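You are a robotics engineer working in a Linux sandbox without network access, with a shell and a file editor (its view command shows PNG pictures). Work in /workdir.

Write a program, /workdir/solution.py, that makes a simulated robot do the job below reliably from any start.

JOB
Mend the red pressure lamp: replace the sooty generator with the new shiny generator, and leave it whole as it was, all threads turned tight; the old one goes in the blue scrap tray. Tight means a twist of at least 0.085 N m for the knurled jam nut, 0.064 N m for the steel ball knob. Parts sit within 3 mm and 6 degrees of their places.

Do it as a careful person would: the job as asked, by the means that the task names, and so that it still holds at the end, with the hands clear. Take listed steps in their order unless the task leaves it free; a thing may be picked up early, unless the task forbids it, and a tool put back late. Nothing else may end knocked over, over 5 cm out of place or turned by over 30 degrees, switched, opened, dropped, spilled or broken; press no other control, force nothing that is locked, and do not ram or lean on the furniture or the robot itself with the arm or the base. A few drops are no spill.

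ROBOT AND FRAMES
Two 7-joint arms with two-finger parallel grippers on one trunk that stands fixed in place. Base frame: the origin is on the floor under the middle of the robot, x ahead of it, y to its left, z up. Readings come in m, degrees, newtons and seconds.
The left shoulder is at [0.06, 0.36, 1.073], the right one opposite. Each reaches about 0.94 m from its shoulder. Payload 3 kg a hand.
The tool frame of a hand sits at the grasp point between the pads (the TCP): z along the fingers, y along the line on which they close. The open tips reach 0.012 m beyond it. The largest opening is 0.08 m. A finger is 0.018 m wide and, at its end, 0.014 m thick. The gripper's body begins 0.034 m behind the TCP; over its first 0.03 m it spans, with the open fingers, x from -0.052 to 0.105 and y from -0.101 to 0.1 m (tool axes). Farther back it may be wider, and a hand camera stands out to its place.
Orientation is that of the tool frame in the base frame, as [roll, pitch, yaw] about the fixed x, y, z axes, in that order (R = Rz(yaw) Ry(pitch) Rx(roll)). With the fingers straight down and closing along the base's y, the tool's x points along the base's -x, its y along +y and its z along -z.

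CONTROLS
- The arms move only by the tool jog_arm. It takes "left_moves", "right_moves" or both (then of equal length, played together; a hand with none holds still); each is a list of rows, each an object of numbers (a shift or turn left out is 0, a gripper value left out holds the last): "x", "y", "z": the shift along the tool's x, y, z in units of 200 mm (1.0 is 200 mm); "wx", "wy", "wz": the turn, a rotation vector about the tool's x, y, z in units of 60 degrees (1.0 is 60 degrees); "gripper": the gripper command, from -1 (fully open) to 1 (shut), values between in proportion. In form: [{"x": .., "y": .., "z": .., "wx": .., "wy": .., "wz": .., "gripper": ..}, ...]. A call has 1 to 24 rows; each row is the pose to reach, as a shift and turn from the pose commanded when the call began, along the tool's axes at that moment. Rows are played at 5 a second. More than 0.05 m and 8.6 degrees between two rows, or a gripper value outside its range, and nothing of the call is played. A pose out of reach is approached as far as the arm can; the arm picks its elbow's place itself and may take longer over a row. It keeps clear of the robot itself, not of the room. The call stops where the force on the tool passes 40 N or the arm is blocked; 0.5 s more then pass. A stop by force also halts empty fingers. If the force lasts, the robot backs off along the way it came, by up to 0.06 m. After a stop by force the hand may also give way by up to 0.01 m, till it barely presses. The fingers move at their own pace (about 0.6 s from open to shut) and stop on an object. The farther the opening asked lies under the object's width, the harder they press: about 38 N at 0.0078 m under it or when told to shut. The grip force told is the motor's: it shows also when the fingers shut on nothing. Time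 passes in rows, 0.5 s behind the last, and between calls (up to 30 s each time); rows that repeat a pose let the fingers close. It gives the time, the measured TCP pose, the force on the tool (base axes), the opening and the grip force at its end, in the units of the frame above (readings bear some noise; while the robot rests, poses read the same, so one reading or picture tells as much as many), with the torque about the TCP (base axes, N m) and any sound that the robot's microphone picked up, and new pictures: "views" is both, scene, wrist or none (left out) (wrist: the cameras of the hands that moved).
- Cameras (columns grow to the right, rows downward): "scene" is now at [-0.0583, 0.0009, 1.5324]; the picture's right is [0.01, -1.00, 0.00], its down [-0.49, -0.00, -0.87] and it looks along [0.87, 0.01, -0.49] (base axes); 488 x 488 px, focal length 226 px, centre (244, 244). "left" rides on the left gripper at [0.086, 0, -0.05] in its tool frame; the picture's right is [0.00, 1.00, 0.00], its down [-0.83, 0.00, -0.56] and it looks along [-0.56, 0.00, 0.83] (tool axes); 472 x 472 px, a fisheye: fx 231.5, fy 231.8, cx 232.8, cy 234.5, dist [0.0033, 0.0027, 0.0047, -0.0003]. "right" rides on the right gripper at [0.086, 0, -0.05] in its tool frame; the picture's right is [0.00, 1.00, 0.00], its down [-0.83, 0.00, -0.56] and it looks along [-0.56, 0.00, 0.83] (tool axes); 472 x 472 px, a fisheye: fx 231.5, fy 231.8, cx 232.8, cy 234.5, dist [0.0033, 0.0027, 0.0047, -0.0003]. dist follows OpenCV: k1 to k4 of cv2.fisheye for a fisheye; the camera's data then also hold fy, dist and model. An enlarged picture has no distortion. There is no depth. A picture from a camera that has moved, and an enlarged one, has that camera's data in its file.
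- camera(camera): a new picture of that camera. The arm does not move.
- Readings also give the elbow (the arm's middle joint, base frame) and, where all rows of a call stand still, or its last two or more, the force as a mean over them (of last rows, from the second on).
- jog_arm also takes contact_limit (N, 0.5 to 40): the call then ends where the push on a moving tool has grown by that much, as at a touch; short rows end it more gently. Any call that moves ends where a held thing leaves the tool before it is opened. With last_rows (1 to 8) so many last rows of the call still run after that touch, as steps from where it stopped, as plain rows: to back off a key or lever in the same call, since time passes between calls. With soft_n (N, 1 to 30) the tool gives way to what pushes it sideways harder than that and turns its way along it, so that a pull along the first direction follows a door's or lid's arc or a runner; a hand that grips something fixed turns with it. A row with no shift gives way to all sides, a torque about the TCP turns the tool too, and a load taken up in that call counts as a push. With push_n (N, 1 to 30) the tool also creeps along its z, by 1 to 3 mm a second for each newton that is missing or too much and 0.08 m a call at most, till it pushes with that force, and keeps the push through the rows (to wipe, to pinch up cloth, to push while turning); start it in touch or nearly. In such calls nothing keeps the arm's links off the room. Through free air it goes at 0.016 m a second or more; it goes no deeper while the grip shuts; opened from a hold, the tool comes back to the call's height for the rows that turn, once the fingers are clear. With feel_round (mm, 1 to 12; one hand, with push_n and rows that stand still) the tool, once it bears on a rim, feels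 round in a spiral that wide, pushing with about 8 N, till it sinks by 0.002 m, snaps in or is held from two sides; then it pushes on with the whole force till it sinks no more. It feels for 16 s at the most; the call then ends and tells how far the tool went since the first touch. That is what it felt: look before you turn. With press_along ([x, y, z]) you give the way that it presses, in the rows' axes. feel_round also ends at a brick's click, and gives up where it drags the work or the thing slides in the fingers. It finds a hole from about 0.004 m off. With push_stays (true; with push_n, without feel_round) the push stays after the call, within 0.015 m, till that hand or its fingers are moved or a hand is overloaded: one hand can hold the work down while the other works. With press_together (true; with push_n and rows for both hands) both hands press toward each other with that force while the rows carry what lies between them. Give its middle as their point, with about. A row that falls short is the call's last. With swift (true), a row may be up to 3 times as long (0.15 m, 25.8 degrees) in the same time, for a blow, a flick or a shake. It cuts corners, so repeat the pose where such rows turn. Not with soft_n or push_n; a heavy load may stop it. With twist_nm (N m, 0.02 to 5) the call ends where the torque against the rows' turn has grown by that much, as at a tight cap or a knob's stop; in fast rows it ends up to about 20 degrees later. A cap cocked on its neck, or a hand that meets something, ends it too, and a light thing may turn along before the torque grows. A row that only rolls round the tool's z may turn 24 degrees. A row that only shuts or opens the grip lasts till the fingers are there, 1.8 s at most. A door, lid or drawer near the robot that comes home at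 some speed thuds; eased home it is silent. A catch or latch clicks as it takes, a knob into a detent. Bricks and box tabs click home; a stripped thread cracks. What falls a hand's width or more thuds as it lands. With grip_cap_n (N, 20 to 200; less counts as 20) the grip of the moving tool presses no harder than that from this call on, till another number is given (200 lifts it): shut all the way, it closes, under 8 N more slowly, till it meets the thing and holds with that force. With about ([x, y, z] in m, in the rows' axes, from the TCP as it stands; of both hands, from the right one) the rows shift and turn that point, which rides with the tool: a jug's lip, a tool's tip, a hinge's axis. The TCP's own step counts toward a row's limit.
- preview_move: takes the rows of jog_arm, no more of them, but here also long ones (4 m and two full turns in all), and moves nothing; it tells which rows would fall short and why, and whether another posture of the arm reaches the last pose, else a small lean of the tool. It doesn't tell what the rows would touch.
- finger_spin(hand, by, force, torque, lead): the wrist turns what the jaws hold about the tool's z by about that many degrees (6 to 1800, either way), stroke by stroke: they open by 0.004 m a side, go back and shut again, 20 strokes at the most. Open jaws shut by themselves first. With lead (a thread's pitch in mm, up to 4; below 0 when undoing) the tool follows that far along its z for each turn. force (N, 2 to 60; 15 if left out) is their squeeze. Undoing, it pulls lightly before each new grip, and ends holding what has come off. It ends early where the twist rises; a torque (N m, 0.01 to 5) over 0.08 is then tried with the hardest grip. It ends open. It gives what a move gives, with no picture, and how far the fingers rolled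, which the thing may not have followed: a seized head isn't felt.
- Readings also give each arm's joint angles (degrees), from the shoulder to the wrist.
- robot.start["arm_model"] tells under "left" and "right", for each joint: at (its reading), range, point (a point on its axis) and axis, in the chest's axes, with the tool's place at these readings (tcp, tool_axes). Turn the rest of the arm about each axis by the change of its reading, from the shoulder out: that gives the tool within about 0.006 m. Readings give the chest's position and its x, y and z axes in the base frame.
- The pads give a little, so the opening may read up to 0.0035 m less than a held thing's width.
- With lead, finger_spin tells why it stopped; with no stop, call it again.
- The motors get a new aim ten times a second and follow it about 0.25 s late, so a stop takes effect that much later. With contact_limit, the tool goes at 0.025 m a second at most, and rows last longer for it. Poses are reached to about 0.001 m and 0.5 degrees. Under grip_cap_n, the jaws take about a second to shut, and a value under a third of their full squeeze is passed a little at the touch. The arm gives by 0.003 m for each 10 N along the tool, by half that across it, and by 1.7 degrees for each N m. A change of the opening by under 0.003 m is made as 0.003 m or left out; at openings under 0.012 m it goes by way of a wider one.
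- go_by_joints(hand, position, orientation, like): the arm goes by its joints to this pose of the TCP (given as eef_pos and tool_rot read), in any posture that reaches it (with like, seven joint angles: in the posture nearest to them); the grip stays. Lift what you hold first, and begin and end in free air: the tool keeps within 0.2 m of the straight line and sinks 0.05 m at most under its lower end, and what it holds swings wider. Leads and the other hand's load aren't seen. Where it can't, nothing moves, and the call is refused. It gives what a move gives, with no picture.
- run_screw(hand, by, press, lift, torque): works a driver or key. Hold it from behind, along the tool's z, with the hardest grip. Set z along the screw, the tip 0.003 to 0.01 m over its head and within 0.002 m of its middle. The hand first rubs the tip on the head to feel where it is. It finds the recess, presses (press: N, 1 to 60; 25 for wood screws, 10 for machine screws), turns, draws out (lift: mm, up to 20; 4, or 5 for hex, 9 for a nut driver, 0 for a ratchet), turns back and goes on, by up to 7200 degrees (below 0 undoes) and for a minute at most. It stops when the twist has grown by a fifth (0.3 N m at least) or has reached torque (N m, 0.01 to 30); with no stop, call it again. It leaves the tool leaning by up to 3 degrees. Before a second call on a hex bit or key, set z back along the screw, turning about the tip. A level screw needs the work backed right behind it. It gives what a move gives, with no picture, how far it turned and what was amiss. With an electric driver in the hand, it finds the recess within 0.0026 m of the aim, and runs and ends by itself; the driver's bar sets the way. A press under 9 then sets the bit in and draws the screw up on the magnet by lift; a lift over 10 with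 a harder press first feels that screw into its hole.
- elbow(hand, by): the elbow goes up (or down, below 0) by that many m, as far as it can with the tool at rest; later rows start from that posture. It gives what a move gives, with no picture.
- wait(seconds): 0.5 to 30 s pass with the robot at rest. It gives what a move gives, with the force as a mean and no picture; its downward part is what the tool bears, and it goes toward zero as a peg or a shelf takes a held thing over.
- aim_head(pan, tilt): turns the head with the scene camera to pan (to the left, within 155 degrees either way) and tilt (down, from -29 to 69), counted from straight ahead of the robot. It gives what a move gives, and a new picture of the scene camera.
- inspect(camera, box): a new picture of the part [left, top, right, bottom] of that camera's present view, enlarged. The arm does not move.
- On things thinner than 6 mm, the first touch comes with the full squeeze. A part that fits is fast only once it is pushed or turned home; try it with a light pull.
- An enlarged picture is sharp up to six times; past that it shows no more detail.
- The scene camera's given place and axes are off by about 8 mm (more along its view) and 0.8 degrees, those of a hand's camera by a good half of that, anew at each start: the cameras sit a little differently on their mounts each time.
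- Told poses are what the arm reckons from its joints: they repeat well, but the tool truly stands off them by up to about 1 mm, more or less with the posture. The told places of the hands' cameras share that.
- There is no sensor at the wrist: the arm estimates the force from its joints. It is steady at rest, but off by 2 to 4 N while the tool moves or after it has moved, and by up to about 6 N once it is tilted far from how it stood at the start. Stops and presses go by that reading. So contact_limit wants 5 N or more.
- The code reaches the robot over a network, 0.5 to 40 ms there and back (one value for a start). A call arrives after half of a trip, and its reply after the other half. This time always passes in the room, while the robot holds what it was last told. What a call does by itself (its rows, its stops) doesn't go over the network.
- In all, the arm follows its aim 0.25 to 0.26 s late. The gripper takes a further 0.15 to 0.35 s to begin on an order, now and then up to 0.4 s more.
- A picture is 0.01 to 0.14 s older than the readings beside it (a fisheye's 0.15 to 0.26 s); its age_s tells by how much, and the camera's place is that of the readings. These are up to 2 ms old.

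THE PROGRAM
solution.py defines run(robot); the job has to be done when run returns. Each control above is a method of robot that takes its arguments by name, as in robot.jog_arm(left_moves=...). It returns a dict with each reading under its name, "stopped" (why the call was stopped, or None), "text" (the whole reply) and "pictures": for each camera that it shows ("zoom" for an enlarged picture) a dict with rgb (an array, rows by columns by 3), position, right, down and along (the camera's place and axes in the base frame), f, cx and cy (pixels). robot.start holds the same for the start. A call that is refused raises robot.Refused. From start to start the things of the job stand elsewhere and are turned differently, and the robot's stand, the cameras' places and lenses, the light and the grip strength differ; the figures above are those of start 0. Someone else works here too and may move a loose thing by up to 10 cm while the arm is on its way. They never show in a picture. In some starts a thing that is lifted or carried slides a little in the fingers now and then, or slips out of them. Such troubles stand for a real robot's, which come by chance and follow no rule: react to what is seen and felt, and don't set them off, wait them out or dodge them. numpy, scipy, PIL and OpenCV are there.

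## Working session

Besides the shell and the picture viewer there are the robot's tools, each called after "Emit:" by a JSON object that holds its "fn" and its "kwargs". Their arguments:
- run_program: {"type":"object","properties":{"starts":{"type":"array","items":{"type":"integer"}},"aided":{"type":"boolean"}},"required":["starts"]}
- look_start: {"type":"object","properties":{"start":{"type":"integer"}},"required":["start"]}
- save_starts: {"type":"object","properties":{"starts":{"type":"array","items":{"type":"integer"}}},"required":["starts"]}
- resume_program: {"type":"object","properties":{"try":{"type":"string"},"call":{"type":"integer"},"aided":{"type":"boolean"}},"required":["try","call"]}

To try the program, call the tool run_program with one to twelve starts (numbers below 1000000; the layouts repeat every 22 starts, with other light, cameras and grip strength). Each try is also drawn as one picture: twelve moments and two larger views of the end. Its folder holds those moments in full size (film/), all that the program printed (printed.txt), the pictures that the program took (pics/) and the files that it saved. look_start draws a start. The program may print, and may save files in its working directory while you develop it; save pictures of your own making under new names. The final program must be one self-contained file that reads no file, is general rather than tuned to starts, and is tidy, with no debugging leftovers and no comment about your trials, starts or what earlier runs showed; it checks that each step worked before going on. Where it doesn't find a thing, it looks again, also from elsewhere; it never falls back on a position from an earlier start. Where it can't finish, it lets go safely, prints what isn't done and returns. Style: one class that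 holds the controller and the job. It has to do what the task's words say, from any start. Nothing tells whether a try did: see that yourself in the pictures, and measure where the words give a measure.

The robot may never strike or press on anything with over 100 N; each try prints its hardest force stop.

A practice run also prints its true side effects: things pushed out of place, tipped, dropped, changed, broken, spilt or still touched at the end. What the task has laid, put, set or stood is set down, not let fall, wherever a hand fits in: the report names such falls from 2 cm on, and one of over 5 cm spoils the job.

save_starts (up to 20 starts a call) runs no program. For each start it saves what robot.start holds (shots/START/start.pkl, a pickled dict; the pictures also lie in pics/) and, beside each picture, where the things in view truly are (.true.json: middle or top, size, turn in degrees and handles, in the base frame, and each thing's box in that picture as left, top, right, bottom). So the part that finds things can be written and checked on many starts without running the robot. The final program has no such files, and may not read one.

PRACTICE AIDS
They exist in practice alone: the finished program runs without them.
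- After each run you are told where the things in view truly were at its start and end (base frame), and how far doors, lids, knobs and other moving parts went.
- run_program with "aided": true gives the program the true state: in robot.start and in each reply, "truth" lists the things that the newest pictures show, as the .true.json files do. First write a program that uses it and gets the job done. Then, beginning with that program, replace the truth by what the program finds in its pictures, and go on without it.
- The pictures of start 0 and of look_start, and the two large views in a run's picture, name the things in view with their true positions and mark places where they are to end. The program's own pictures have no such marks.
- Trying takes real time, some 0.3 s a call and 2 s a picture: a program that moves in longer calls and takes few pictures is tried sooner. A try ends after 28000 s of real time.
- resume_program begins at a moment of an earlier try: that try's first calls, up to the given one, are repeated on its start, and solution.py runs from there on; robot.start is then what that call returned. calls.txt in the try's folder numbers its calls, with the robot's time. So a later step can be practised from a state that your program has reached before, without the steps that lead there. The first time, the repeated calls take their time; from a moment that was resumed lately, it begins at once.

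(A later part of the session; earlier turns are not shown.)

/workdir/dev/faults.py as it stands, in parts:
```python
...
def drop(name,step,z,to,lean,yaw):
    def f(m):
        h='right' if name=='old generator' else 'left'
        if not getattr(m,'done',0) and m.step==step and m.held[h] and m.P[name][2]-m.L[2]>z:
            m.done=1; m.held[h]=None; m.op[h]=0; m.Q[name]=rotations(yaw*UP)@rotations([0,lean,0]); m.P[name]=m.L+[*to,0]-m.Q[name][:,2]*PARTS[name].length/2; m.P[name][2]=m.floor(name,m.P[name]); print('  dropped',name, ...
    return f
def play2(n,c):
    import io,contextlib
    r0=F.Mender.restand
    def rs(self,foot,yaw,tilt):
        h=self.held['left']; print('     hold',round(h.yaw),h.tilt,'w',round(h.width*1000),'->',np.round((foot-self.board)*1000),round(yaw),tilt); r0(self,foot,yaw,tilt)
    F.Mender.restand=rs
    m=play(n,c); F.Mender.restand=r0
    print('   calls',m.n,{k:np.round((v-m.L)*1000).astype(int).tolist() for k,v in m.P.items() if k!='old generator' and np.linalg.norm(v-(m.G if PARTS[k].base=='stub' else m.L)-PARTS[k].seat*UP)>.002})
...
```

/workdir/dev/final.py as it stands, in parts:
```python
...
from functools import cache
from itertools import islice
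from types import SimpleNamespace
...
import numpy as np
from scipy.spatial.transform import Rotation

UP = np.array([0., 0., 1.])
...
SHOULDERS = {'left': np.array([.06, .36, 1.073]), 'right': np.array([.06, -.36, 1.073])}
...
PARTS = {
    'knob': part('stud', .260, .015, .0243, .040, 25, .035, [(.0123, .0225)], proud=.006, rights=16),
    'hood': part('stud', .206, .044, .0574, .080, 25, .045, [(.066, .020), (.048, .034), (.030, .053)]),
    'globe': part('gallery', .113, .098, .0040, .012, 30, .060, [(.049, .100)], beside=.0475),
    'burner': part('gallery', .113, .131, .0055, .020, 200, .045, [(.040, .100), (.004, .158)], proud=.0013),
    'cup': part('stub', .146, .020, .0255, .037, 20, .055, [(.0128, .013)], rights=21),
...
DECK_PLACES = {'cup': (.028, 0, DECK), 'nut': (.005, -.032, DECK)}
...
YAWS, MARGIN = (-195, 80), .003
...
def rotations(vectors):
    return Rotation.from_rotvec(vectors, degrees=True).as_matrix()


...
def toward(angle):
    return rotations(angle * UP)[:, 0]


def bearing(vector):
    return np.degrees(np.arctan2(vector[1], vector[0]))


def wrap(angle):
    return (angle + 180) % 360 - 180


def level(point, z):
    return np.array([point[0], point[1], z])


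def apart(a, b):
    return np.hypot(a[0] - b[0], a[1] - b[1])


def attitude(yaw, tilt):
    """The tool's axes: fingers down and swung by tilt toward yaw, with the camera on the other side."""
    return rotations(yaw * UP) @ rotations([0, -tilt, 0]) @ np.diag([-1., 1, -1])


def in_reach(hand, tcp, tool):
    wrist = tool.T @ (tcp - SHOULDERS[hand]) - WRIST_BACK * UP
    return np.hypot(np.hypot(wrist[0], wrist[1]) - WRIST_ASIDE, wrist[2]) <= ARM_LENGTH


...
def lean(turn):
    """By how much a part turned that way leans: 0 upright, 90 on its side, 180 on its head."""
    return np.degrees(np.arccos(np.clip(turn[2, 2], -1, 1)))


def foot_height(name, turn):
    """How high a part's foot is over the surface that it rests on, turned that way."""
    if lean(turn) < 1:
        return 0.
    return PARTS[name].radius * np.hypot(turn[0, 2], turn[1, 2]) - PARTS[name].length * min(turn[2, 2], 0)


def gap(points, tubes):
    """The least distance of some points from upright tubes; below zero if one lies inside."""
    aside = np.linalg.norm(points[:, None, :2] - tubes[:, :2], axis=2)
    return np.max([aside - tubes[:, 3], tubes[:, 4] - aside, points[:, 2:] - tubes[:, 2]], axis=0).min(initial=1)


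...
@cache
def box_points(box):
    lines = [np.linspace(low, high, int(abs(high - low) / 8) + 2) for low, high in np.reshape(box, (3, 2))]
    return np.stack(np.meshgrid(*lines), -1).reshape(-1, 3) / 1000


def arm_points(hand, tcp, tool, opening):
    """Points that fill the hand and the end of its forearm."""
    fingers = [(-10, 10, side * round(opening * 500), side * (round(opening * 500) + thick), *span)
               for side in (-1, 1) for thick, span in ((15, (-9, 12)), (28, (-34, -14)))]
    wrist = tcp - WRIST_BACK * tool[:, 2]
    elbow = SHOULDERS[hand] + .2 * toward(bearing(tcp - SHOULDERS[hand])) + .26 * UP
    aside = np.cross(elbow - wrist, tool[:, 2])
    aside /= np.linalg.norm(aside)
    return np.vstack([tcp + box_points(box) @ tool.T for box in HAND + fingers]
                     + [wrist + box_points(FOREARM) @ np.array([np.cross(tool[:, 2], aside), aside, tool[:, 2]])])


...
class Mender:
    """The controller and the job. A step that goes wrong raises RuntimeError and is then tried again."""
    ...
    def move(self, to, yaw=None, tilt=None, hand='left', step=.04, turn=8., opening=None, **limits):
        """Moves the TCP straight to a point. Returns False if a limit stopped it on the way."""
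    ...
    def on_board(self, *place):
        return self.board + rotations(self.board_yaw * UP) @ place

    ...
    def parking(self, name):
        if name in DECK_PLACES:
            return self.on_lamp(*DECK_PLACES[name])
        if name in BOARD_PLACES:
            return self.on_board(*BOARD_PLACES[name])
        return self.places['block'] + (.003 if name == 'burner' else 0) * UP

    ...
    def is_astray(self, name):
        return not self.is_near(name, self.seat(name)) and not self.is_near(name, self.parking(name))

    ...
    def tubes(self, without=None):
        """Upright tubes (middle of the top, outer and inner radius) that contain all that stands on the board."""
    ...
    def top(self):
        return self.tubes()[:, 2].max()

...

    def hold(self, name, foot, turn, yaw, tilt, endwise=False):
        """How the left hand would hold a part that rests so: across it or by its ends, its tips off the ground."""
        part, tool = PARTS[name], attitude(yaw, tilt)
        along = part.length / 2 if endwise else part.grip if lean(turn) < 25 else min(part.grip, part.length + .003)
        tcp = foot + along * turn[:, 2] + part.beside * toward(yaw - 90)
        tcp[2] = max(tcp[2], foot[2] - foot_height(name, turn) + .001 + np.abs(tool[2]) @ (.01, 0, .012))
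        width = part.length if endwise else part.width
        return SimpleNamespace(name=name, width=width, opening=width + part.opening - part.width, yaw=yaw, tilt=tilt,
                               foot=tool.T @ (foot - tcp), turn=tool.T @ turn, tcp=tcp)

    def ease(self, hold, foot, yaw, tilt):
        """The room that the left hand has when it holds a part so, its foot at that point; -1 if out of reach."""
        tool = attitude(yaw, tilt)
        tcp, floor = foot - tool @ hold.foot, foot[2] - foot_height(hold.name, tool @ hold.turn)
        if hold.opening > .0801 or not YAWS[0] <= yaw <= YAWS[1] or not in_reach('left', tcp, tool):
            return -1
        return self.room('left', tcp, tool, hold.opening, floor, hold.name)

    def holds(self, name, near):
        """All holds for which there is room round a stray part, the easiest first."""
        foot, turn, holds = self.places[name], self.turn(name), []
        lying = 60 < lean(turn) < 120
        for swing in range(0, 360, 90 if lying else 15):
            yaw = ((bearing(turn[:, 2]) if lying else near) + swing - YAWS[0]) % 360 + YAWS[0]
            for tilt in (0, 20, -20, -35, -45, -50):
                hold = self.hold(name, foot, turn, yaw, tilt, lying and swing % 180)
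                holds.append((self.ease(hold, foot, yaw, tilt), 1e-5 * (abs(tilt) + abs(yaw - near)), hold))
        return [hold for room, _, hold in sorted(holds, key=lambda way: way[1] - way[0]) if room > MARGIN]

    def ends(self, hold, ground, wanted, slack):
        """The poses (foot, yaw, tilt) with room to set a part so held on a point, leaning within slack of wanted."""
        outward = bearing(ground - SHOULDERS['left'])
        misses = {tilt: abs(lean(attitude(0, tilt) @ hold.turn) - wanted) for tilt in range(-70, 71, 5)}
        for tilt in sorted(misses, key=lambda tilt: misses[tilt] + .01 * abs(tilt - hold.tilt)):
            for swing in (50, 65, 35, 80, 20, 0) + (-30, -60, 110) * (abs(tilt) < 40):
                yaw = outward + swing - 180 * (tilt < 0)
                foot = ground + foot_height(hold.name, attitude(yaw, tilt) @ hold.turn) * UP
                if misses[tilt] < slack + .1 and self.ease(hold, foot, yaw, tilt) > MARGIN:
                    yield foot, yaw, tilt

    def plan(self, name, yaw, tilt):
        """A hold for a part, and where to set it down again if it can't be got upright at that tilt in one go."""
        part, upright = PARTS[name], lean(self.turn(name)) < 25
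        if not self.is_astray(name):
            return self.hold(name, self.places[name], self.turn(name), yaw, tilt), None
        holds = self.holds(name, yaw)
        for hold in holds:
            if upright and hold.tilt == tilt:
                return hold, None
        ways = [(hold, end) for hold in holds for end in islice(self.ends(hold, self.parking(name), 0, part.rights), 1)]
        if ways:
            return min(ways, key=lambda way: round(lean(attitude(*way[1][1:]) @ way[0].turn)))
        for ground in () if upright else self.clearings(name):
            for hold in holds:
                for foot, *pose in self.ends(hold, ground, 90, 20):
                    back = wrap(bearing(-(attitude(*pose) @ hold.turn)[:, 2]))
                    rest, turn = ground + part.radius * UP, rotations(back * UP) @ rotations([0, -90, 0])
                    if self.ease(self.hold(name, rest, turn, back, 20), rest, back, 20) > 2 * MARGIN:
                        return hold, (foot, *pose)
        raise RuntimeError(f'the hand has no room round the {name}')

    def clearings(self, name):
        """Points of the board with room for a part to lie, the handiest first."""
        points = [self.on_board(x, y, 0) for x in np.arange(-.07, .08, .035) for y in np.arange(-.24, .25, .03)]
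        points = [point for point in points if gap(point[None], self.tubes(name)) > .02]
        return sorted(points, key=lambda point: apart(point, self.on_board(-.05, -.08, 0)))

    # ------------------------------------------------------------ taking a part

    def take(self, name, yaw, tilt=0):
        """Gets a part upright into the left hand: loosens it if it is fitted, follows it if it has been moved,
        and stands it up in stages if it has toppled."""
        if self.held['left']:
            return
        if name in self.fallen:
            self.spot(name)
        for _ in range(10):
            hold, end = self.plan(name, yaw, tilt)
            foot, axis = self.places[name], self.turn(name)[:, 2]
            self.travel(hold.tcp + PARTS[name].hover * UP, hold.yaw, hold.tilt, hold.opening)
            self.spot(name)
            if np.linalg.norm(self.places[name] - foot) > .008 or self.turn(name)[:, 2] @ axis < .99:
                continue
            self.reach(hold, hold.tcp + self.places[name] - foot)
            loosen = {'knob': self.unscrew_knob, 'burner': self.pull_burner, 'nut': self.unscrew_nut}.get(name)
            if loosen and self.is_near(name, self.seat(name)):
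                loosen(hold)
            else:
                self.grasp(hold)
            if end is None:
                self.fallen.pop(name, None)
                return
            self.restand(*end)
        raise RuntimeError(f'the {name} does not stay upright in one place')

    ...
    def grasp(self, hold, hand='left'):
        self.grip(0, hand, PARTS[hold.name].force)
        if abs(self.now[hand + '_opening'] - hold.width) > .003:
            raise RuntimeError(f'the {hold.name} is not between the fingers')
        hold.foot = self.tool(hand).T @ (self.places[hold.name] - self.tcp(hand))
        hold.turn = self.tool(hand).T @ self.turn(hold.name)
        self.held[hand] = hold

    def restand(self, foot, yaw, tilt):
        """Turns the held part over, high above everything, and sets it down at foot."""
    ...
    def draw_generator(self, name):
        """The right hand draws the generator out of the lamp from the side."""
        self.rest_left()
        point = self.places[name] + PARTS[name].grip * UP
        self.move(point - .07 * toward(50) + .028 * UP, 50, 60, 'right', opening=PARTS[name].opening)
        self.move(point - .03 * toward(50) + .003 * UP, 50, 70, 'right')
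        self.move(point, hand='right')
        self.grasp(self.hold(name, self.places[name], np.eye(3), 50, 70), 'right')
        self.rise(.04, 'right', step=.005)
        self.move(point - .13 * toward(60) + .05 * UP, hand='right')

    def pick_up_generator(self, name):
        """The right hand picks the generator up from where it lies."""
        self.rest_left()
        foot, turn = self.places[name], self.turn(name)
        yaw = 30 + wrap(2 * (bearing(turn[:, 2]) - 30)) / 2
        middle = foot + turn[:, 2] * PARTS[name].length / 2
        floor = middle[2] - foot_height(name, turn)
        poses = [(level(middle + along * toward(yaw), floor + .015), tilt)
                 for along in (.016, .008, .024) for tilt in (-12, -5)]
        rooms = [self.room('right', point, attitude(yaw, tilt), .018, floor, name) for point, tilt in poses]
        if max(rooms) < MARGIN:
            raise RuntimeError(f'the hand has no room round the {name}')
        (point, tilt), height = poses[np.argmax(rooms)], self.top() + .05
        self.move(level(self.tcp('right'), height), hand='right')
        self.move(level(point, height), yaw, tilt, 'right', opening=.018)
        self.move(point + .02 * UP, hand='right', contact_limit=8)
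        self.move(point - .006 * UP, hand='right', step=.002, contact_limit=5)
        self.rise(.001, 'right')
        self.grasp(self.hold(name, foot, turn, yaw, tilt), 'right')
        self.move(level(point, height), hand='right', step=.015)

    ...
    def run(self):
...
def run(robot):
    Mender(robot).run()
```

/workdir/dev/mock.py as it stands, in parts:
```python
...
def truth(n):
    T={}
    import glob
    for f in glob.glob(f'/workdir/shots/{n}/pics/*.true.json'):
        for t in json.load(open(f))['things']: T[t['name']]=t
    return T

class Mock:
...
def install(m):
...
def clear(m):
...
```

```bash
cd /workdir; python3 - <<'E'
import sys; sys.path.insert(0,'dev')
from mock import *
for n in range(0,20):
    T=truth(n); L=np.array([*T['steel ball knob']['centre'][:2],.832])
    o=[]
    for k,t in T.items():
        c=t.get('centre',t.get('top'))
        if c is None: continue
        d=np.array(c)-L
        if 'card' in k or (np.hypot(d[0],d[1])>.03 and abs(d[0])<.2 and abs(d[1])<.5 and k not in('scrap','shiny generator')): o.append((k[:10],np.round(d*100).astype(int).tolist(),np.round(np.array(t.get('size',[0]))*100).astype(int).tolist(),t.get('yaw')))
    if n<8: print(n,o)
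E
```

```text
0 []
1 []
2 []
3 []
4 []
5 []
6 []
7 []
```

View /workdir/start0/pics/000_scene.png

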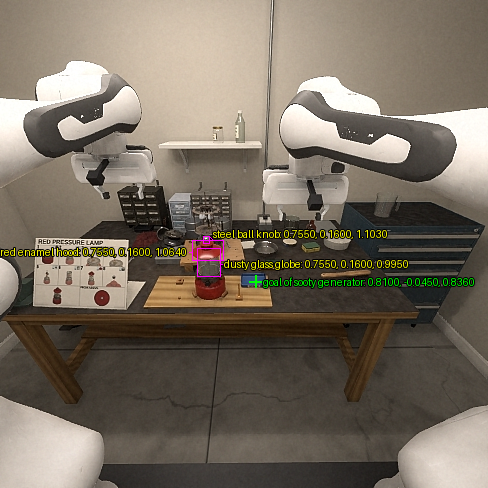

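```bash
cd /workdir; cat > dev/rooms.py <<'E'
import sys; sys.path.insert(0,'dev')
from mock import *
import copy
def state(n,step):
    m=Mock(n); install(m); j=F.Mender(m); m.job=j; at=j.attempt
    class S(Exception): pass
    def attempt(what,st):
        if what==step: raise S()
        m.step=what; return at(what,st)
    j.attempt=attempt
    try: j.run()
    except S: return m,j
def chart(n,step,name,yaw,tilt,ln,az=0,z=0):
    m,j=state(n,step); rows=[]
    for x in np.arange(.09,-.1,-.03):
        r=''
        for y in np.arange(.255,-.26,-.03):
            Q=rotations(az*UP)@rotations([0,ln,0]); c=j.on_board(x,y,z)
            if F.gap(c[None]+.002*UP,j.tubes(name))<PARTS[name].radius: r+='#'; continue
            j.fallen[name]=Q; j.places[name]=level(c-Q[:,2]*PARTS[name].length/2,c[2]+F.foot_height(name,Q))
            try:
                h,e=j.plan(name,yaw,tilt); r+='0' if e is None else '1' if apart(e[0],j.parking(name))<.001 else '2'
            except RuntimeError: r+='.'
        rows.append(r)
    return rows
if __name__=='__main__':
    import io,contextlib,time
    n=int(sys.argv[1])
    for step,name,yaw,tilt in eval(sys.argv[2]):
        t=time.time()
        cs=[chart(n,step,name,yaw,tilt,*p) for p in eval(sys.argv[3])]
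        print(step,name,round(time.time()-t))
        for r in zip(*cs): print('   '.join(r))
E
timeout 550 python3 dev/rooms.py 3 "[('tighten the knob','knob',-75,0),('fit the cup','cup',25,0),('tighten the jam nut','nut',-120,-45)]" "[(0,)]"; python3 - <<'E'
import sys; sys.path.insert(0,'/workdir/dev')
from rooms import *
m,j=state(3,'tighten the knob'); j.places['knob']=j.on_board(-.038,.095,0)
for yaw in (-90,-75,-60,-45):
    for tilt in (0,20):
        h=j.hold('knob',j.places['knob'],np.eye(3),yaw,tilt); pts=F.arm_points('left',h.tcp,F.attitude(yaw,tilt),.04); tb=j.tubes('knob')
        g=[F.gap(pts,t[None]) for t in tb]; i=np.argmin(g)
        print(yaw,tilt,round(j.ease(h,j.places['knob'],yaw,tilt),4),round(g[i],4),np.round(tb[i]-[*j.board,0,0],3))
E
```

```text
tighten the knob knob 196
...1....##...#####
..0##..####..#...#
.10#..######.#...#
.1000.######.#####
.10001######1#.111
.100#1#########011
1000001.##.1.#0001
fit the cup cup 92
..###...##...#####
..####.####..#...#
.###########.#...#
#####.######.#####
####..######1#.111
#####.#########011
####.#..##.1.#0001
tighten the jam nut nut 67
..###...##...#####
..####.####..#.0..
..###.######.#.00#
####..######.#####
####..######001000
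#####.######0#1000
####.#1.##00100000
-90 0 -0.0262 -0.0262 [-0.     0.     0.226  0.066 -1.   ]
-90 20 -0.006 -0.006 [-0.     0.     0.226  0.066 -1.   ]
-75 0 -0.0203 -0.0203 [-0.     0.     0.226  0.066 -1.   ]
-75 20 0.0001 0.0001 [-0.     0.     0.226  0.066 -1.   ]
-60 0 -0.0207 -0.0207 [-0.     0.     0.226  0.066 -1.   ]
-60 20 -0.0002 -0.0002 [-0.     0.     0.226  0.066 -1.   ]
-45 0 -0.0266 -0.0266 [-0.     0.     0.226  0.066 -1.   ]
-45 20 -0.0066 -0.0066 [-0.     0.     0.226  0.066 -1.   ]
```

```bash
cd /workdir; sed -i 's/for tilt in (0, 20, -20, -35, -45, -50):/for tilt in (0, 15, 25, -20, -35, -45, -50):/' dev/final.py; cat > /tmp/f2.py <<'E'
import sys; sys.path.insert(0,'/workdir/dev')
from faults import *
import builtins
seen=set()
_p=builtins.print
def pr(*a,**k):
    t=' '.join(map(str,a))
    if 'slipped' in t or 'mended' in t or (t in seen and t.startswith('Try')): return
    if 'dropped' in t: seen.clear()
    seen.add(t); _p(t[:90],end=' |' if 'calls' not in t else '\n')
builtins.print=pr
for c in [drop('nut','tighten the jam nut',.15,(-.027,-.120),90,56),drop('nut','tighten the jam nut',.15,(-.07,-.09),90,-140),drop('nut','tighten the jam nut',.15,(-.07,-.2),180,0),
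  drop('nut','tighten the jam nut',.15,(.01,-.025),90,10),drop('nut','unscrew the jam nut',.15,(-.09,-.05),90,100),
  drop('cup','fit the cup',.15,(-.07,-.2),180,0),drop('cup','fit the cup',.15,(.02,-.02),180,0),drop('cup','fit the cup',.15,(-.08,-.09),90,20),
  drop('knob','take off the knob',.29,(-.08,.16),90,20),drop('knob','tighten the knob',.1,(-.08,.16),180,20),drop('knob','tighten the knob',.1,(-.05,.2),90,-100),
  drop('new generator','fit the new generator',.1,(-.03,-.1),90,-10),drop('new generator','fit the new generator',.1,(-.08,-.09),90,130),drop('new generator','fit the new generator',.1,(-.02,-.12),90,170),
  drop('old generator','scrap the sooty generator',.13,(-.02,-.12),90,170),drop('old generator','scrap the sooty generator',.13,(-.09,-.07),90,100)]:
    play2(3,c)
E
time python3 /tmp/f2.py
```

```text
Still running in the background as job /tmp/bash_jobs.1000/f70f4b7c3b6e (pid 6763).
```

```bash
cat /tmp/bash_jobs.1000/f70f4b7c3b6e/stdout; kill -- -$(cat /tmp/bash_jobs.1000/f70f4b7c3b6e/pid); cd /workdir; python3 - <<'E'
import sys,time,cProfile,pstats; sys.path.insert(0,'/workdir/dev')
from rooms import *
m,j=state(3,'tighten the jam nut'); Q=rotations(56*UP)@rotations([0,90,0]); j.fallen['nut']=Q; j.places['nut']=j.on_board(-.035,-.132,.0104)
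cProfile.run("print([(round(h.yaw),h.tilt) for h in j.holds('nut',-120)])",'/tmp/p'); pstats.Stats('/tmp/p').sort_stats('cumtime').print_stats(8)
E
```

```text
[(-124, -45)]
Sun Dec 27 00:47:00 2026    /tmp/p

         10350 function calls in 0.408 seconds

   Ordered by: cumulative time
   List reduced from 111 to 8 due to restriction <8>

   ncalls  tottime  percall  cumtime  percall filename:lineno(function)
        1    0.000    0.000    0.408    0.408 {built-in method builtins.exec}
        1    0.000    0.000    0.407    0.407 <string>:1(<module>)
        1    0.000    0.000    0.407    0.407 /workdir/dev/final.py:732(holds)
       28    0.000    0.000    0.402    0.014 /workdir/dev/final.py:724(ease)
       16    0.013    0.001    0.401    0.025 /workdir/dev/final.py:617(room)
       16    0.119    0.007    0.369    0.023 /workdir/dev/final.py:190(gap)
       96    0.204    0.002    0.204    0.002 {method 'reduce' of 'numpy.ufunc' objects}
```

```bash
cd /workdir; python3 - <<'E'
s=open('dev/final.py').read()
def rep(a,b):
    global s
    assert s.count(a)==1,(s.count(a),a)
    s=s.replace(a,b)
rep("from scipy.spatial.transform","from scipy.spatial.distance import cdist\nfrom scipy.spatial.transform")
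rep("""    aside = np.linalg.norm(points[:, None, :2] - tubes[:, :2], axis=2)
    return np.max([aside - tubes[:, 3], tubes[:, 4] - aside, points[:, 2:] - tubes[:, 2]], axis=0).min(initial=1)
""","""    aside = cdist(points[:, :2], tubes[:, :2])
    return np.maximum(np.maximum(aside - tubes[:, 3], tubes[:, 4] - aside), points[:, 2:] - tubes[:, 2]).min(initial=1)
""")
rep("""def box_points(box):
    lines = [np.linspace(low, high, int(abs(high - low) / 8) + 2) for low, high in np.reshape(box, (3, 2))]
    return np.stack(np.meshgrid(*lines), -1).reshape(-1, 3) / 1000
""","""def box_points(box):
    sides = np.reshape(box, (3, 2))
    lines = [np.linspace(low, high, int(abs(high - low) / 8) + 2) for low, high in sides]
    points = np.stack(np.meshgrid(*lines), -1).reshape(-1, 3)
    return points[(points[..., None] == sides).any((1, 2))] / 1000
""")
rep("Points that fill the hand","Points all over the hand")
rep("""            for hold in holds:
                for foot, *pose in self.ends(hold, ground, 90, 20):""","""            for hold in holds[:3]:
                for foot, *pose in self.ends(hold, ground, 90, 20):""")
rep("self.on_board(-.05, -.08, 0)))","self.on_board(-.05, -.08, 0)))[:16]")
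open('dev/final.py','w').write(s)
E
sed -i 's/_p(t\[:90\],/_p(t[:90],flush=True,/' /tmp/f2.py; time OMP_NUM_THREADS=1 timeout 500 python3 /tmp/f2.py
```

```text
  dropped nut (-0.027, -0.12) 90 56 |Trying to tighten the jam nut: the hand has no room round the nut |Not done: tighten the jam nut, fit the cup, fit the burner, fit the globe, fit the hood, t |   calls 377 {'knob': [-88, 105, 0], 'hood': [-47, 220, 0], 'globe': [55, 160, 0], 'burner
  dropped nut (-0.07, -0.09) 90 -140 |Trying to tighten the jam nut: the hand has no room round the nut |Not done: tighten the jam nut, fit the cup, fit the burner, fit the globe, fit the hood, t |   calls 377 {'knob': [-88, 105, 0], 'hood': [-47, 220, 0], 'globe': [55, 160, 0], 'burner
  dropped nut (-0.07, -0.2) 180 0 |Trying to tighten the jam nut: the hand has no room round the nut |Not done: tighten the jam nut, fit the cup, fit the burner, fit the globe, fit the hood, t |   calls 376 {'knob': [-88, 105, 0], 'hood': [-47, 220, 0], 'globe': [55, 160, 0], 'burner
  dropped nut (0.01, -0.025) 90 10 |Trying to tighten the jam nut: the hand has no room round the nut |Not done: tighten the jam nut, fit the cup, fit the burner, fit the globe, fit the hood, t |   calls 376 {'knob': [-88, 105, 0], 'hood': [-47, 220, 0], 'globe': [55, 160, 0], 'burner
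  dropped nut (-0.09, -0.05) 90 100 |Trying to unscrew the jam nut: the hand has no room round the nut |Not done: unscrew the jam nut, scrap the sooty generator, fit the new generator, tighten t |   calls 298 {'knob': [-88, 105, 0], 'hood': [-47, 220, 0], 'globe': [55, 160, 0], 'burner
  dropped cup (-0.07, -0.2) 180 0 |Trying to fit the cup: the hand has no room round the cup |Not done: fit the cup, fit the burner, fit the globe, fit the hood, tighten the knob |   calls 540 {'knob': [-88, 105, 0], 'hood': [-47, 220, 0], 'globe': [55, 160, 0], 'burner
  dropped cup (0.02, -0.02) 180 0 |Trying to fit the cup: the hand has no room round the cup |Not done: fit the cup, fit the burner, fit the globe, fit the hood, tighten the knob |   calls 541 {'knob': [-88, 105, 0], 'hood': [-47, 220, 0], 'globe': [55, 160, 0], 'burner
  dropped cup (-0.08, -0.09) 90 20 |Trying to fit the cup: the hand has no room round the cup |Not done: fit the cup, fit the burner, fit the globe, fit the hood, tighten the knob |   calls 541 {'knob': [-88, 105, 0], 'hood': [-47, 220, 0], 'globe': [55, 160, 0], 'burner
  dropped knob (-0.08, 0.16) 90 20 |Trying to take off the knob: the hand has no room round the knob |Not done: take off the knob, take off the hood, see how the lamp is turned, take off the g |   calls 61 {'knob': [-91, 156, 12], 'new generator': [-60, -135, 4]}
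  dropped knob (-0.08, 0.16) 180 20 |Trying to tighten the knob: the hand has no room round the knob |Not done: tighten the knob |   calls 645 {'knob': [-80, 160, 22]}
  dropped knob (-0.05, 0.2) 90 -100 |Trying to tighten the knob: the hand has no room round the knob |Not done: tighten the knob |   calls 645 {'knob': [-48, 211, 12]}
  dropped new generator (-0.03, -0.1) 90 -10 |Trying to fit the new generator: the hand has no room round the new generator |Not done: fit the new generator, tighten the jam nut, fit the cup, fit the burner, fit the |   calls 349 {'knob': [-88, 105, 0], 'hood': [-47, 220, 0], 'globe': [55, 160, 0], 'burner
  dropped new generator (-0.08, -0.09) 90 130 |Trying to fit the new generator: the hand has no room round the new generator |Not done: fit the new generator, tighten the jam nut, fit the cup, fit the burner, fit the |   calls 349 {'knob': [-88, 105, 0], 'hood': [-47, 220, 0], 'globe': [55, 160, 0], 'burner
  dropped new generator (-0.02, -0.12) 90 170 |Trying to fit the new generator: the hand has no room round the new generator |Not done: fit the new generator, tighten the jam nut, fit the cup, fit the burner, fit the |   calls 349 {'knob': [-88, 105, 0], 'hood': [-47, 220, 0], 'globe': [55, 160, 0], 'burner
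  dropped old generator (-0.02, -0.12) 90 170 |Trying to scrap the sooty generator: the hand has no room round the old generator |Not done: scrap the sooty generator, fit the new generator, tighten the jam nut, fit the c |   calls 324 {'knob': [-88, 105, 0], 'hood': [-47, 220, 0], 'globe': [55, 160, 0], 'burner
  dropped old generator (-0.09, -0.07) 90 100 |Trying to scrap the sooty generator: the hand has no room round the old generator |Not done: scrap the sooty generator, fit the new generator, tighten the jam nut, fit the c |   calls 324 {'knob': [-88, 105, 0], 'hood': [-47, 220, 0], 'globe': [55, 160, 0], 'burner
real	1m29.663s
user	1m5.245s
sys	0m24.405s
```

```bash
cd /workdir; cat > /tmp/f3.py <<'E'
import sys; sys.path.insert(0,'/workdir/dev')
from rooms import *
def why(j,h,foot,yaw,tilt):
    tool=F.attitude(yaw,tilt); tcp=foot-tool@h.foot; floor=foot[2]-F.foot_height(h.name,tool@h.turn)
    if not F.YAWS[0]<=yaw<=F.YAWS[1]: return 'yaw'
    if not F.in_reach('left',tcp,tool): return 'reach'
    pts=F.arm_points('left',tcp,tool,h.opening); tb=j.tubes(h.name); g=[F.gap(pts,t[None]) for t in tb]; i=np.argmin(g)
    e=j.ease(h,foot,yaw,tilt)
    return '%d'%(e*1000)+('' if e>.003 else ':%s'%np.round((tb[i][:3]-j.board)*100).astype(int).tolist() if abs(g[i]-e)<1e-6 else ':floor' if abs(4*(pts[:,2].min()-min(floor,j.board[2]))-e)<1e-6 else ':beyond')
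def case(step,name,xy,ln,az,z=0):
    m,j=state(3,step); Q=rotations(az*UP)@rotations([0,ln,0]); c=j.on_board(*xy,z); j.fallen[name]=Q; j.places[name]=foot=level(c-Q[:,2]*PARTS[name].length/2,c[2]+F.foot_height(name,Q))
    print(name,xy,ln,az,'tray',j.tray and np.round((j.tray.middle-j.board)*100))
    for sw in (0,90,180,270):
        yaw=(az+sw+195)%360-195
        print('  ',yaw,[why(j,j.hold(name,foot,Q,yaw,t,ln==90 and sw%180),foot,yaw,t) for t in (0,15,25,-20,-35,-45,-50)])
    return j,foot,Q
if __name__=='__main__':
    j,foot,Q=case('tighten the jam nut','nut',(-.027,-.12),90,56)
    h=j.hold('nut',foot,Q,-124,25); g=j.parking('nut'); out=F.bearing(g-F.SHOULDERS['left'])
    for t in (-65,-60,-55,-50): print(t,[why(j,h,g+F.foot_height('nut',F.attitude(0,t)@h.turn)*UP,out+s-180,t) for s in (50,65,35,80,20,0)])
    j,foot,Q=case('tighten the knob','knob',(-.05,.2),90,-110)
    h=j.hold('knob',foot,Q,70,25); g=j.parking('knob'); out=F.bearing(g-F.SHOULDERS['left'])
    for t in (-65,-60,-55,-50): print(t,[why(j,h,g+F.foot_height('knob',F.attitude(0,t)@h.turn)*UP,out+s-180,t) for s in (50,65,35,80,20,0)])
    j,foot,Q=case('fit the new generator','new generator',(-.03,-.1),90,170)
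    h=j.hold('new generator',foot,Q,-10,25); g=j.parking('new generator'); out=F.bearing(g-F.SHOULDERS['left'])
    for t in (-65,): print(t,[why(j,h,g+F.foot_height('new generator',F.attitude(0,t)@h.turn)*UP,out+s-180,t) for s in (50,65,35,80,20,0)])
E
OMP_NUM_THREADS=1 python3 /tmp/f3.py
```

```text
nut (-0.027, -0.12) 90 56 tray [  5. -20.   2.]
   56 ['-8:[0, 0, 11]', '2:[-4, -7, 1]', '1:[-4, -7, 1]', '-31:[0, 0, 11]', '-43:[0, 0, 11]', '-55:[0, 0, 11]', '-57:[0, 0, 11]']
   146 ['yaw', 'yaw', 'yaw', 'yaw', 'yaw', 'yaw', 'yaw']
   -124 ['-41:[0, 0, 11]', '-41:[0, 0, 11]', '-51:[0, 0, 7]', '-21:[0, 0, 11]', '-1:[0, 0, 11]', '3', 'reach']
   -34 ['-43:[0, 0, 11]', '-48:[0, 0, 11]', '-48:[0, 0, 11]', 'reach', 'reach', 'reach', 'reach']
-65 ['0:[0, 0, 12]', '2:[-3, 0, 20]', '0:[-3, 0, 20]', '4', '0:[-3, 0, 20]', 'yaw']
-60 ['0:[-3, 0, 20]', '0:[-3, 0, 20]', '0:[-3, 0, 20]', '5', '0:[-3, 0, 20]', 'yaw']
-55 ['0:[-3, 0, 20]', '-2:[-3, 0, 20]', '0:[-3, 0, 20]', '6', '0:[-3, 0, 20]', 'yaw']
-50 ['-1:[-3, 0, 20]', '-2:[-3, 0, 20]', '0:[-3, 0, 20]', '4', '0:[-3, 0, 20]', 'yaw']
knob (-0.05, 0.2) 90 -110 tray [  5. -20.   2.]
   -110 ['-13:beyond', '-34:beyond', '-53:beyond', '4', '1:[0, 0, 23]', '1:[0, 0, 23]', '-3:[0, 0, 7]']
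   -20 ['-6:beyond', '-15:beyond', '-20:beyond', '0:beyond', '-23:[0, 0, 23]', '-28:[0, 0, 23]', 'reach']
   70 ['4', '4', '3', '-36:beyond', '-83:beyond', '-108:beyond', '-118:beyond']
   160 ['yaw', 'yaw', 'yaw', 'yaw', 'yaw', 'yaw', 'yaw']
-65 ['-58:floor', '-58:floor', '-58:floor', '-58:floor', '-58:floor', 'yaw']
-60 ['-28:floor', '-28:floor', '-28:floor', '-42:[0, 0, 7]', '-28:floor', 'yaw']
-55 ['-17:[-7, 0, 10]', '-28:[0, 0, 23]', '-3:[-7, 0, 10]', '-42:[0, 0, 7]', '1:floor', 'yaw']
-50 ['-17:[-7, 0, 10]', '-29:[0, 0, 23]', '-8:[-7, 0, 10]', '-42:[0, 0, 7]', '5', 'yaw']
new generator (-0.03, -0.1) 90 170 tray [  5. -20.   2.]
   -190 ['-50:[0, 0, 11]', '-59:[0, 0, 11]', 'reach', '-38:[0, 0, 11]', '-27:[0, 0, 11]', '-20:[0, 0, 11]', '-18:[0, 0, 7]']
   -100 ['-1000:beyond', '-1000:beyond', '-1000:beyond', '-1000:beyond', 'reach', 'reach', 'reach']
   -10 ['-50:[0, 0, 11]', '-41:[0, 0, 11]', '-36:[0, 0, 11]', 'reach', 'reach', 'reach', 'reach']
   80 ['-1000:beyond', '-1000:beyond', 'reach', '-1000:beyond', '-1000:beyond', '-1000:beyond', '-1000:beyond']
-65 ['12', '12', '12', '12', 'yaw', 'yaw']
```

```bash
cd /workdir; python3 - <<'E'
s=open('dev/final.py').read()
def rep(a,b):
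    global s
    assert s.count(a)==1,(s.count(a),a)
    s=s.replace(a,b)
def between(a,b,new):
    global s
    i=s.index(a); j=s.index(b,i)
    s=s[:i]+new+s[j:]
between("    def hold(self","    def ease(",'''    def hold(self, name, yaw, tilt, along=None):
        """How a hand would hold a part as it rests, at along from its foot and with the tips off the ground.

        A part on its side swings into line as the jaws shut: across them, or end to end between them.
        """
        part, tool, foot, turn = PARTS[name], attitude(yaw, tilt), self.places[name], self.turn(name)
        skew = wrap(4 * (yaw - bearing(turn[:, 2]))) / 4 if 60 < lean(turn) < 120 else 0
        aligned = rotations(skew * UP) @ turn
        endwise = abs(aligned[:, 2] @ tool[:, 1]) > .9
        width, along = (part.length, part.length / 2) if endwise else (part.width, along or part.grip)
        point = foot + along * turn[:, 2]
        tcp = point + part.beside * toward(yaw - 90)
        tcp[2] = max(tcp[2], foot[2] - foot_height(name, turn) + .001 + np.abs(tool[2]) @ (.01, 0, .012))
        opening = (width + .018 * abs(toward(skew)[1])) / toward(skew)[0] + part.opening - part.width
        return SimpleNamespace(name=name, width=width, opening=opening, yaw=yaw, tilt=tilt, tcp=tcp, skew=abs(skew),
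                               endwise=endwise, foot=tool.T @ (point - along * aligned[:, 2] - tcp), turn=tool.T @ aligned)

''')
between("    def holds(self","    # ------------------------------------------------------------ taking a part",'''    def holds(self, name, near):
        """All holds for which there is room round a stray part, the easiest first."""
        part, turn, holds = PARTS[name], self.turn(name), []
        alongs = [part.grip] if lean(turn) < 25 else {min(part.grip, part.length - .002), part.length / 2}
        for swing, tilt, along in product(range(0, 360, 15), (0, 15, 25, 45, -20, -35, -45, -50), alongs):
            yaw = ((near if lean(turn) < 25 else bearing(turn[:, 2])) + swing - YAWS[0]) % 360 + YAWS[0]
            hold = self.hold(name, yaw, tilt, along)
            room = self.ease(hold, hold.tcp + attitude(yaw, tilt) @ hold.foot, yaw, tilt)
            if room > MARGIN and hold.skew < (16 if hold.endwise else 31):
                holds.append((1e-5 * (abs(tilt) + abs(yaw - near) + 10 * hold.skew) - room, hold))
        return [hold for _, hold in sorted(holds, key=lambda way: way[0])]

    def ends(self, hold, ground, wanted, slack):
        """The poses (foot, yaw, tilt) with room to set a part so held on a point, leaning within slack of wanted."""
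        outward = bearing(ground - SHOULDERS['left'])
        misses = {tilt: abs(lean(attitude(0, tilt) @ hold.turn) - wanted) for tilt in range(-80, 81, 5)}
        for tilt in sorted(misses, key=lambda tilt: misses[tilt] + .01 * abs(tilt - hold.tilt))[:1 + int(slack / 2)]:
            for swing in (50, 65, 35, 80, 20, 0) + (-30, -60, -90, -120, 110, 140, 180) * (abs(tilt) < 40):
                yaw = (outward + swing - 180 * (tilt < 0) - YAWS[0]) % 360 + YAWS[0]
                turn = attitude(yaw, tilt) @ hold.turn
                foot = level(ground - turn[:, 2] * PARTS[hold.name].length / 2 * (wanted > 0),
                             ground[2] + foot_height(hold.name, turn))
                if misses[tilt] < slack + .1 and self.ease(hold, foot, yaw, tilt) > MARGIN:
                    yield SimpleNamespace(hold=hold, foot=foot, yaw=yaw, tilt=tilt, axis=turn[:, 2])

    def plan(self, name, yaw, tilt):
        """A hold for a part, and how to set it down again if that hold doesn't have it upright at that tilt.

        Then it is stood up at its parking place, or else laid on its side with its top toward the arm.
        """
        if not self.is_astray(name):
            return self.hold(name, yaw, tilt), None
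        holds, upright = self.holds(name, yaw), lean(self.turn(name)) < 25
        for hold in holds:
            if upright and hold.tilt == tilt:
                return hold, None
        ends = [end for hold in holds for end in islice(self.ends(hold, self.parking(name), 0, PARTS[name].rights), 1)]
        if ends:
            end = max(ends, key=lambda end: round(end.axis[2], 2))
            return end.hold, end
        for ground in () if upright else self.clearings(name):
            ends = [end for hold in holds[:6] for end in self.ends(hold, ground, 90, 6)]
            if ends:
                end = max(ends, key=lambda end: round(end.axis @ level(SHOULDERS['left'] - ground, 0), 1))
                return end.hold, end
        raise RuntimeError(f'the hand has no room round the {name}')

    def clearings(self, name):
        """Points with room for a part to lie, the handiest first."""
        points = [self.on_board(x, y, 0) for x in np.arange(-.07, .08, .035) for y in np.arange(-.24, .25, .03)]
        points.sort(key=lambda point: -gap(point[None], self.tubes(name)) + .2 * point[0])
        return [self.parking(name)] * (name in DECK_PLACES) + points[:8]

''')
rep("from itertools import islice","from itertools import islice, product")
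rep("self.restand(*end)","self.restand(end.foot, end.yaw, end.tilt)")
rep("""        hold.foot = self.tool(hand).T @ (self.places[hold.name] - self.tcp(hand))
        hold.turn = self.tool(hand).T @ self.turn(hold.name)
""","""        if lean(self.turn(hold.name)) < 25:
            hold.foot = self.tool(hand).T @ (self.places[hold.name] - self.tcp(hand))
            hold.turn = self.tool(hand).T @ self.turn(hold.name)
""")
rep("self.hold(name, self.places[name], np.eye(3), 50, 70)","self.hold(name, 50, 70)")
between("        foot, turn = self.places[name], self.turn(name)\n        yaw = 30","        self.move(level(self.tcp('right'), height)","""        floor, height = self.places[name][2] - foot_height(name, self.turn(name)), self.top() + .05
        holds = [self.hold(name, yaw, tilt, along) for yaw in range(-150, 151, 10) for tilt in (-12, -25)
                 for along in (.025, .057)]
        holds = [hold for hold in holds if hold.skew < 41 and not hold.endwise and hold.foot[0] > .04
                 or hold.skew < 41 and not hold.endwise and -.04 < hold.foot[0] < 0]
        rooms = [self.room('right', hold.tcp, attitude(hold.yaw, hold.tilt), hold.opening, floor, name) for hold in holds]
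""")
open('dev/final.py','w').write(s)
E
grep -n "def pick_up_generator" -A26 dev/final.py | tail -3
```

```text
1177-            (self.pick_up_generator if lean(self.turn(name)) > 25 else self.draw_generator)(name)
1178-        if not self.lay_in_tray():
1179-            self.fallen[name], self.places[name] = np.eye(3), self.ground(self.tcp('right'))
```

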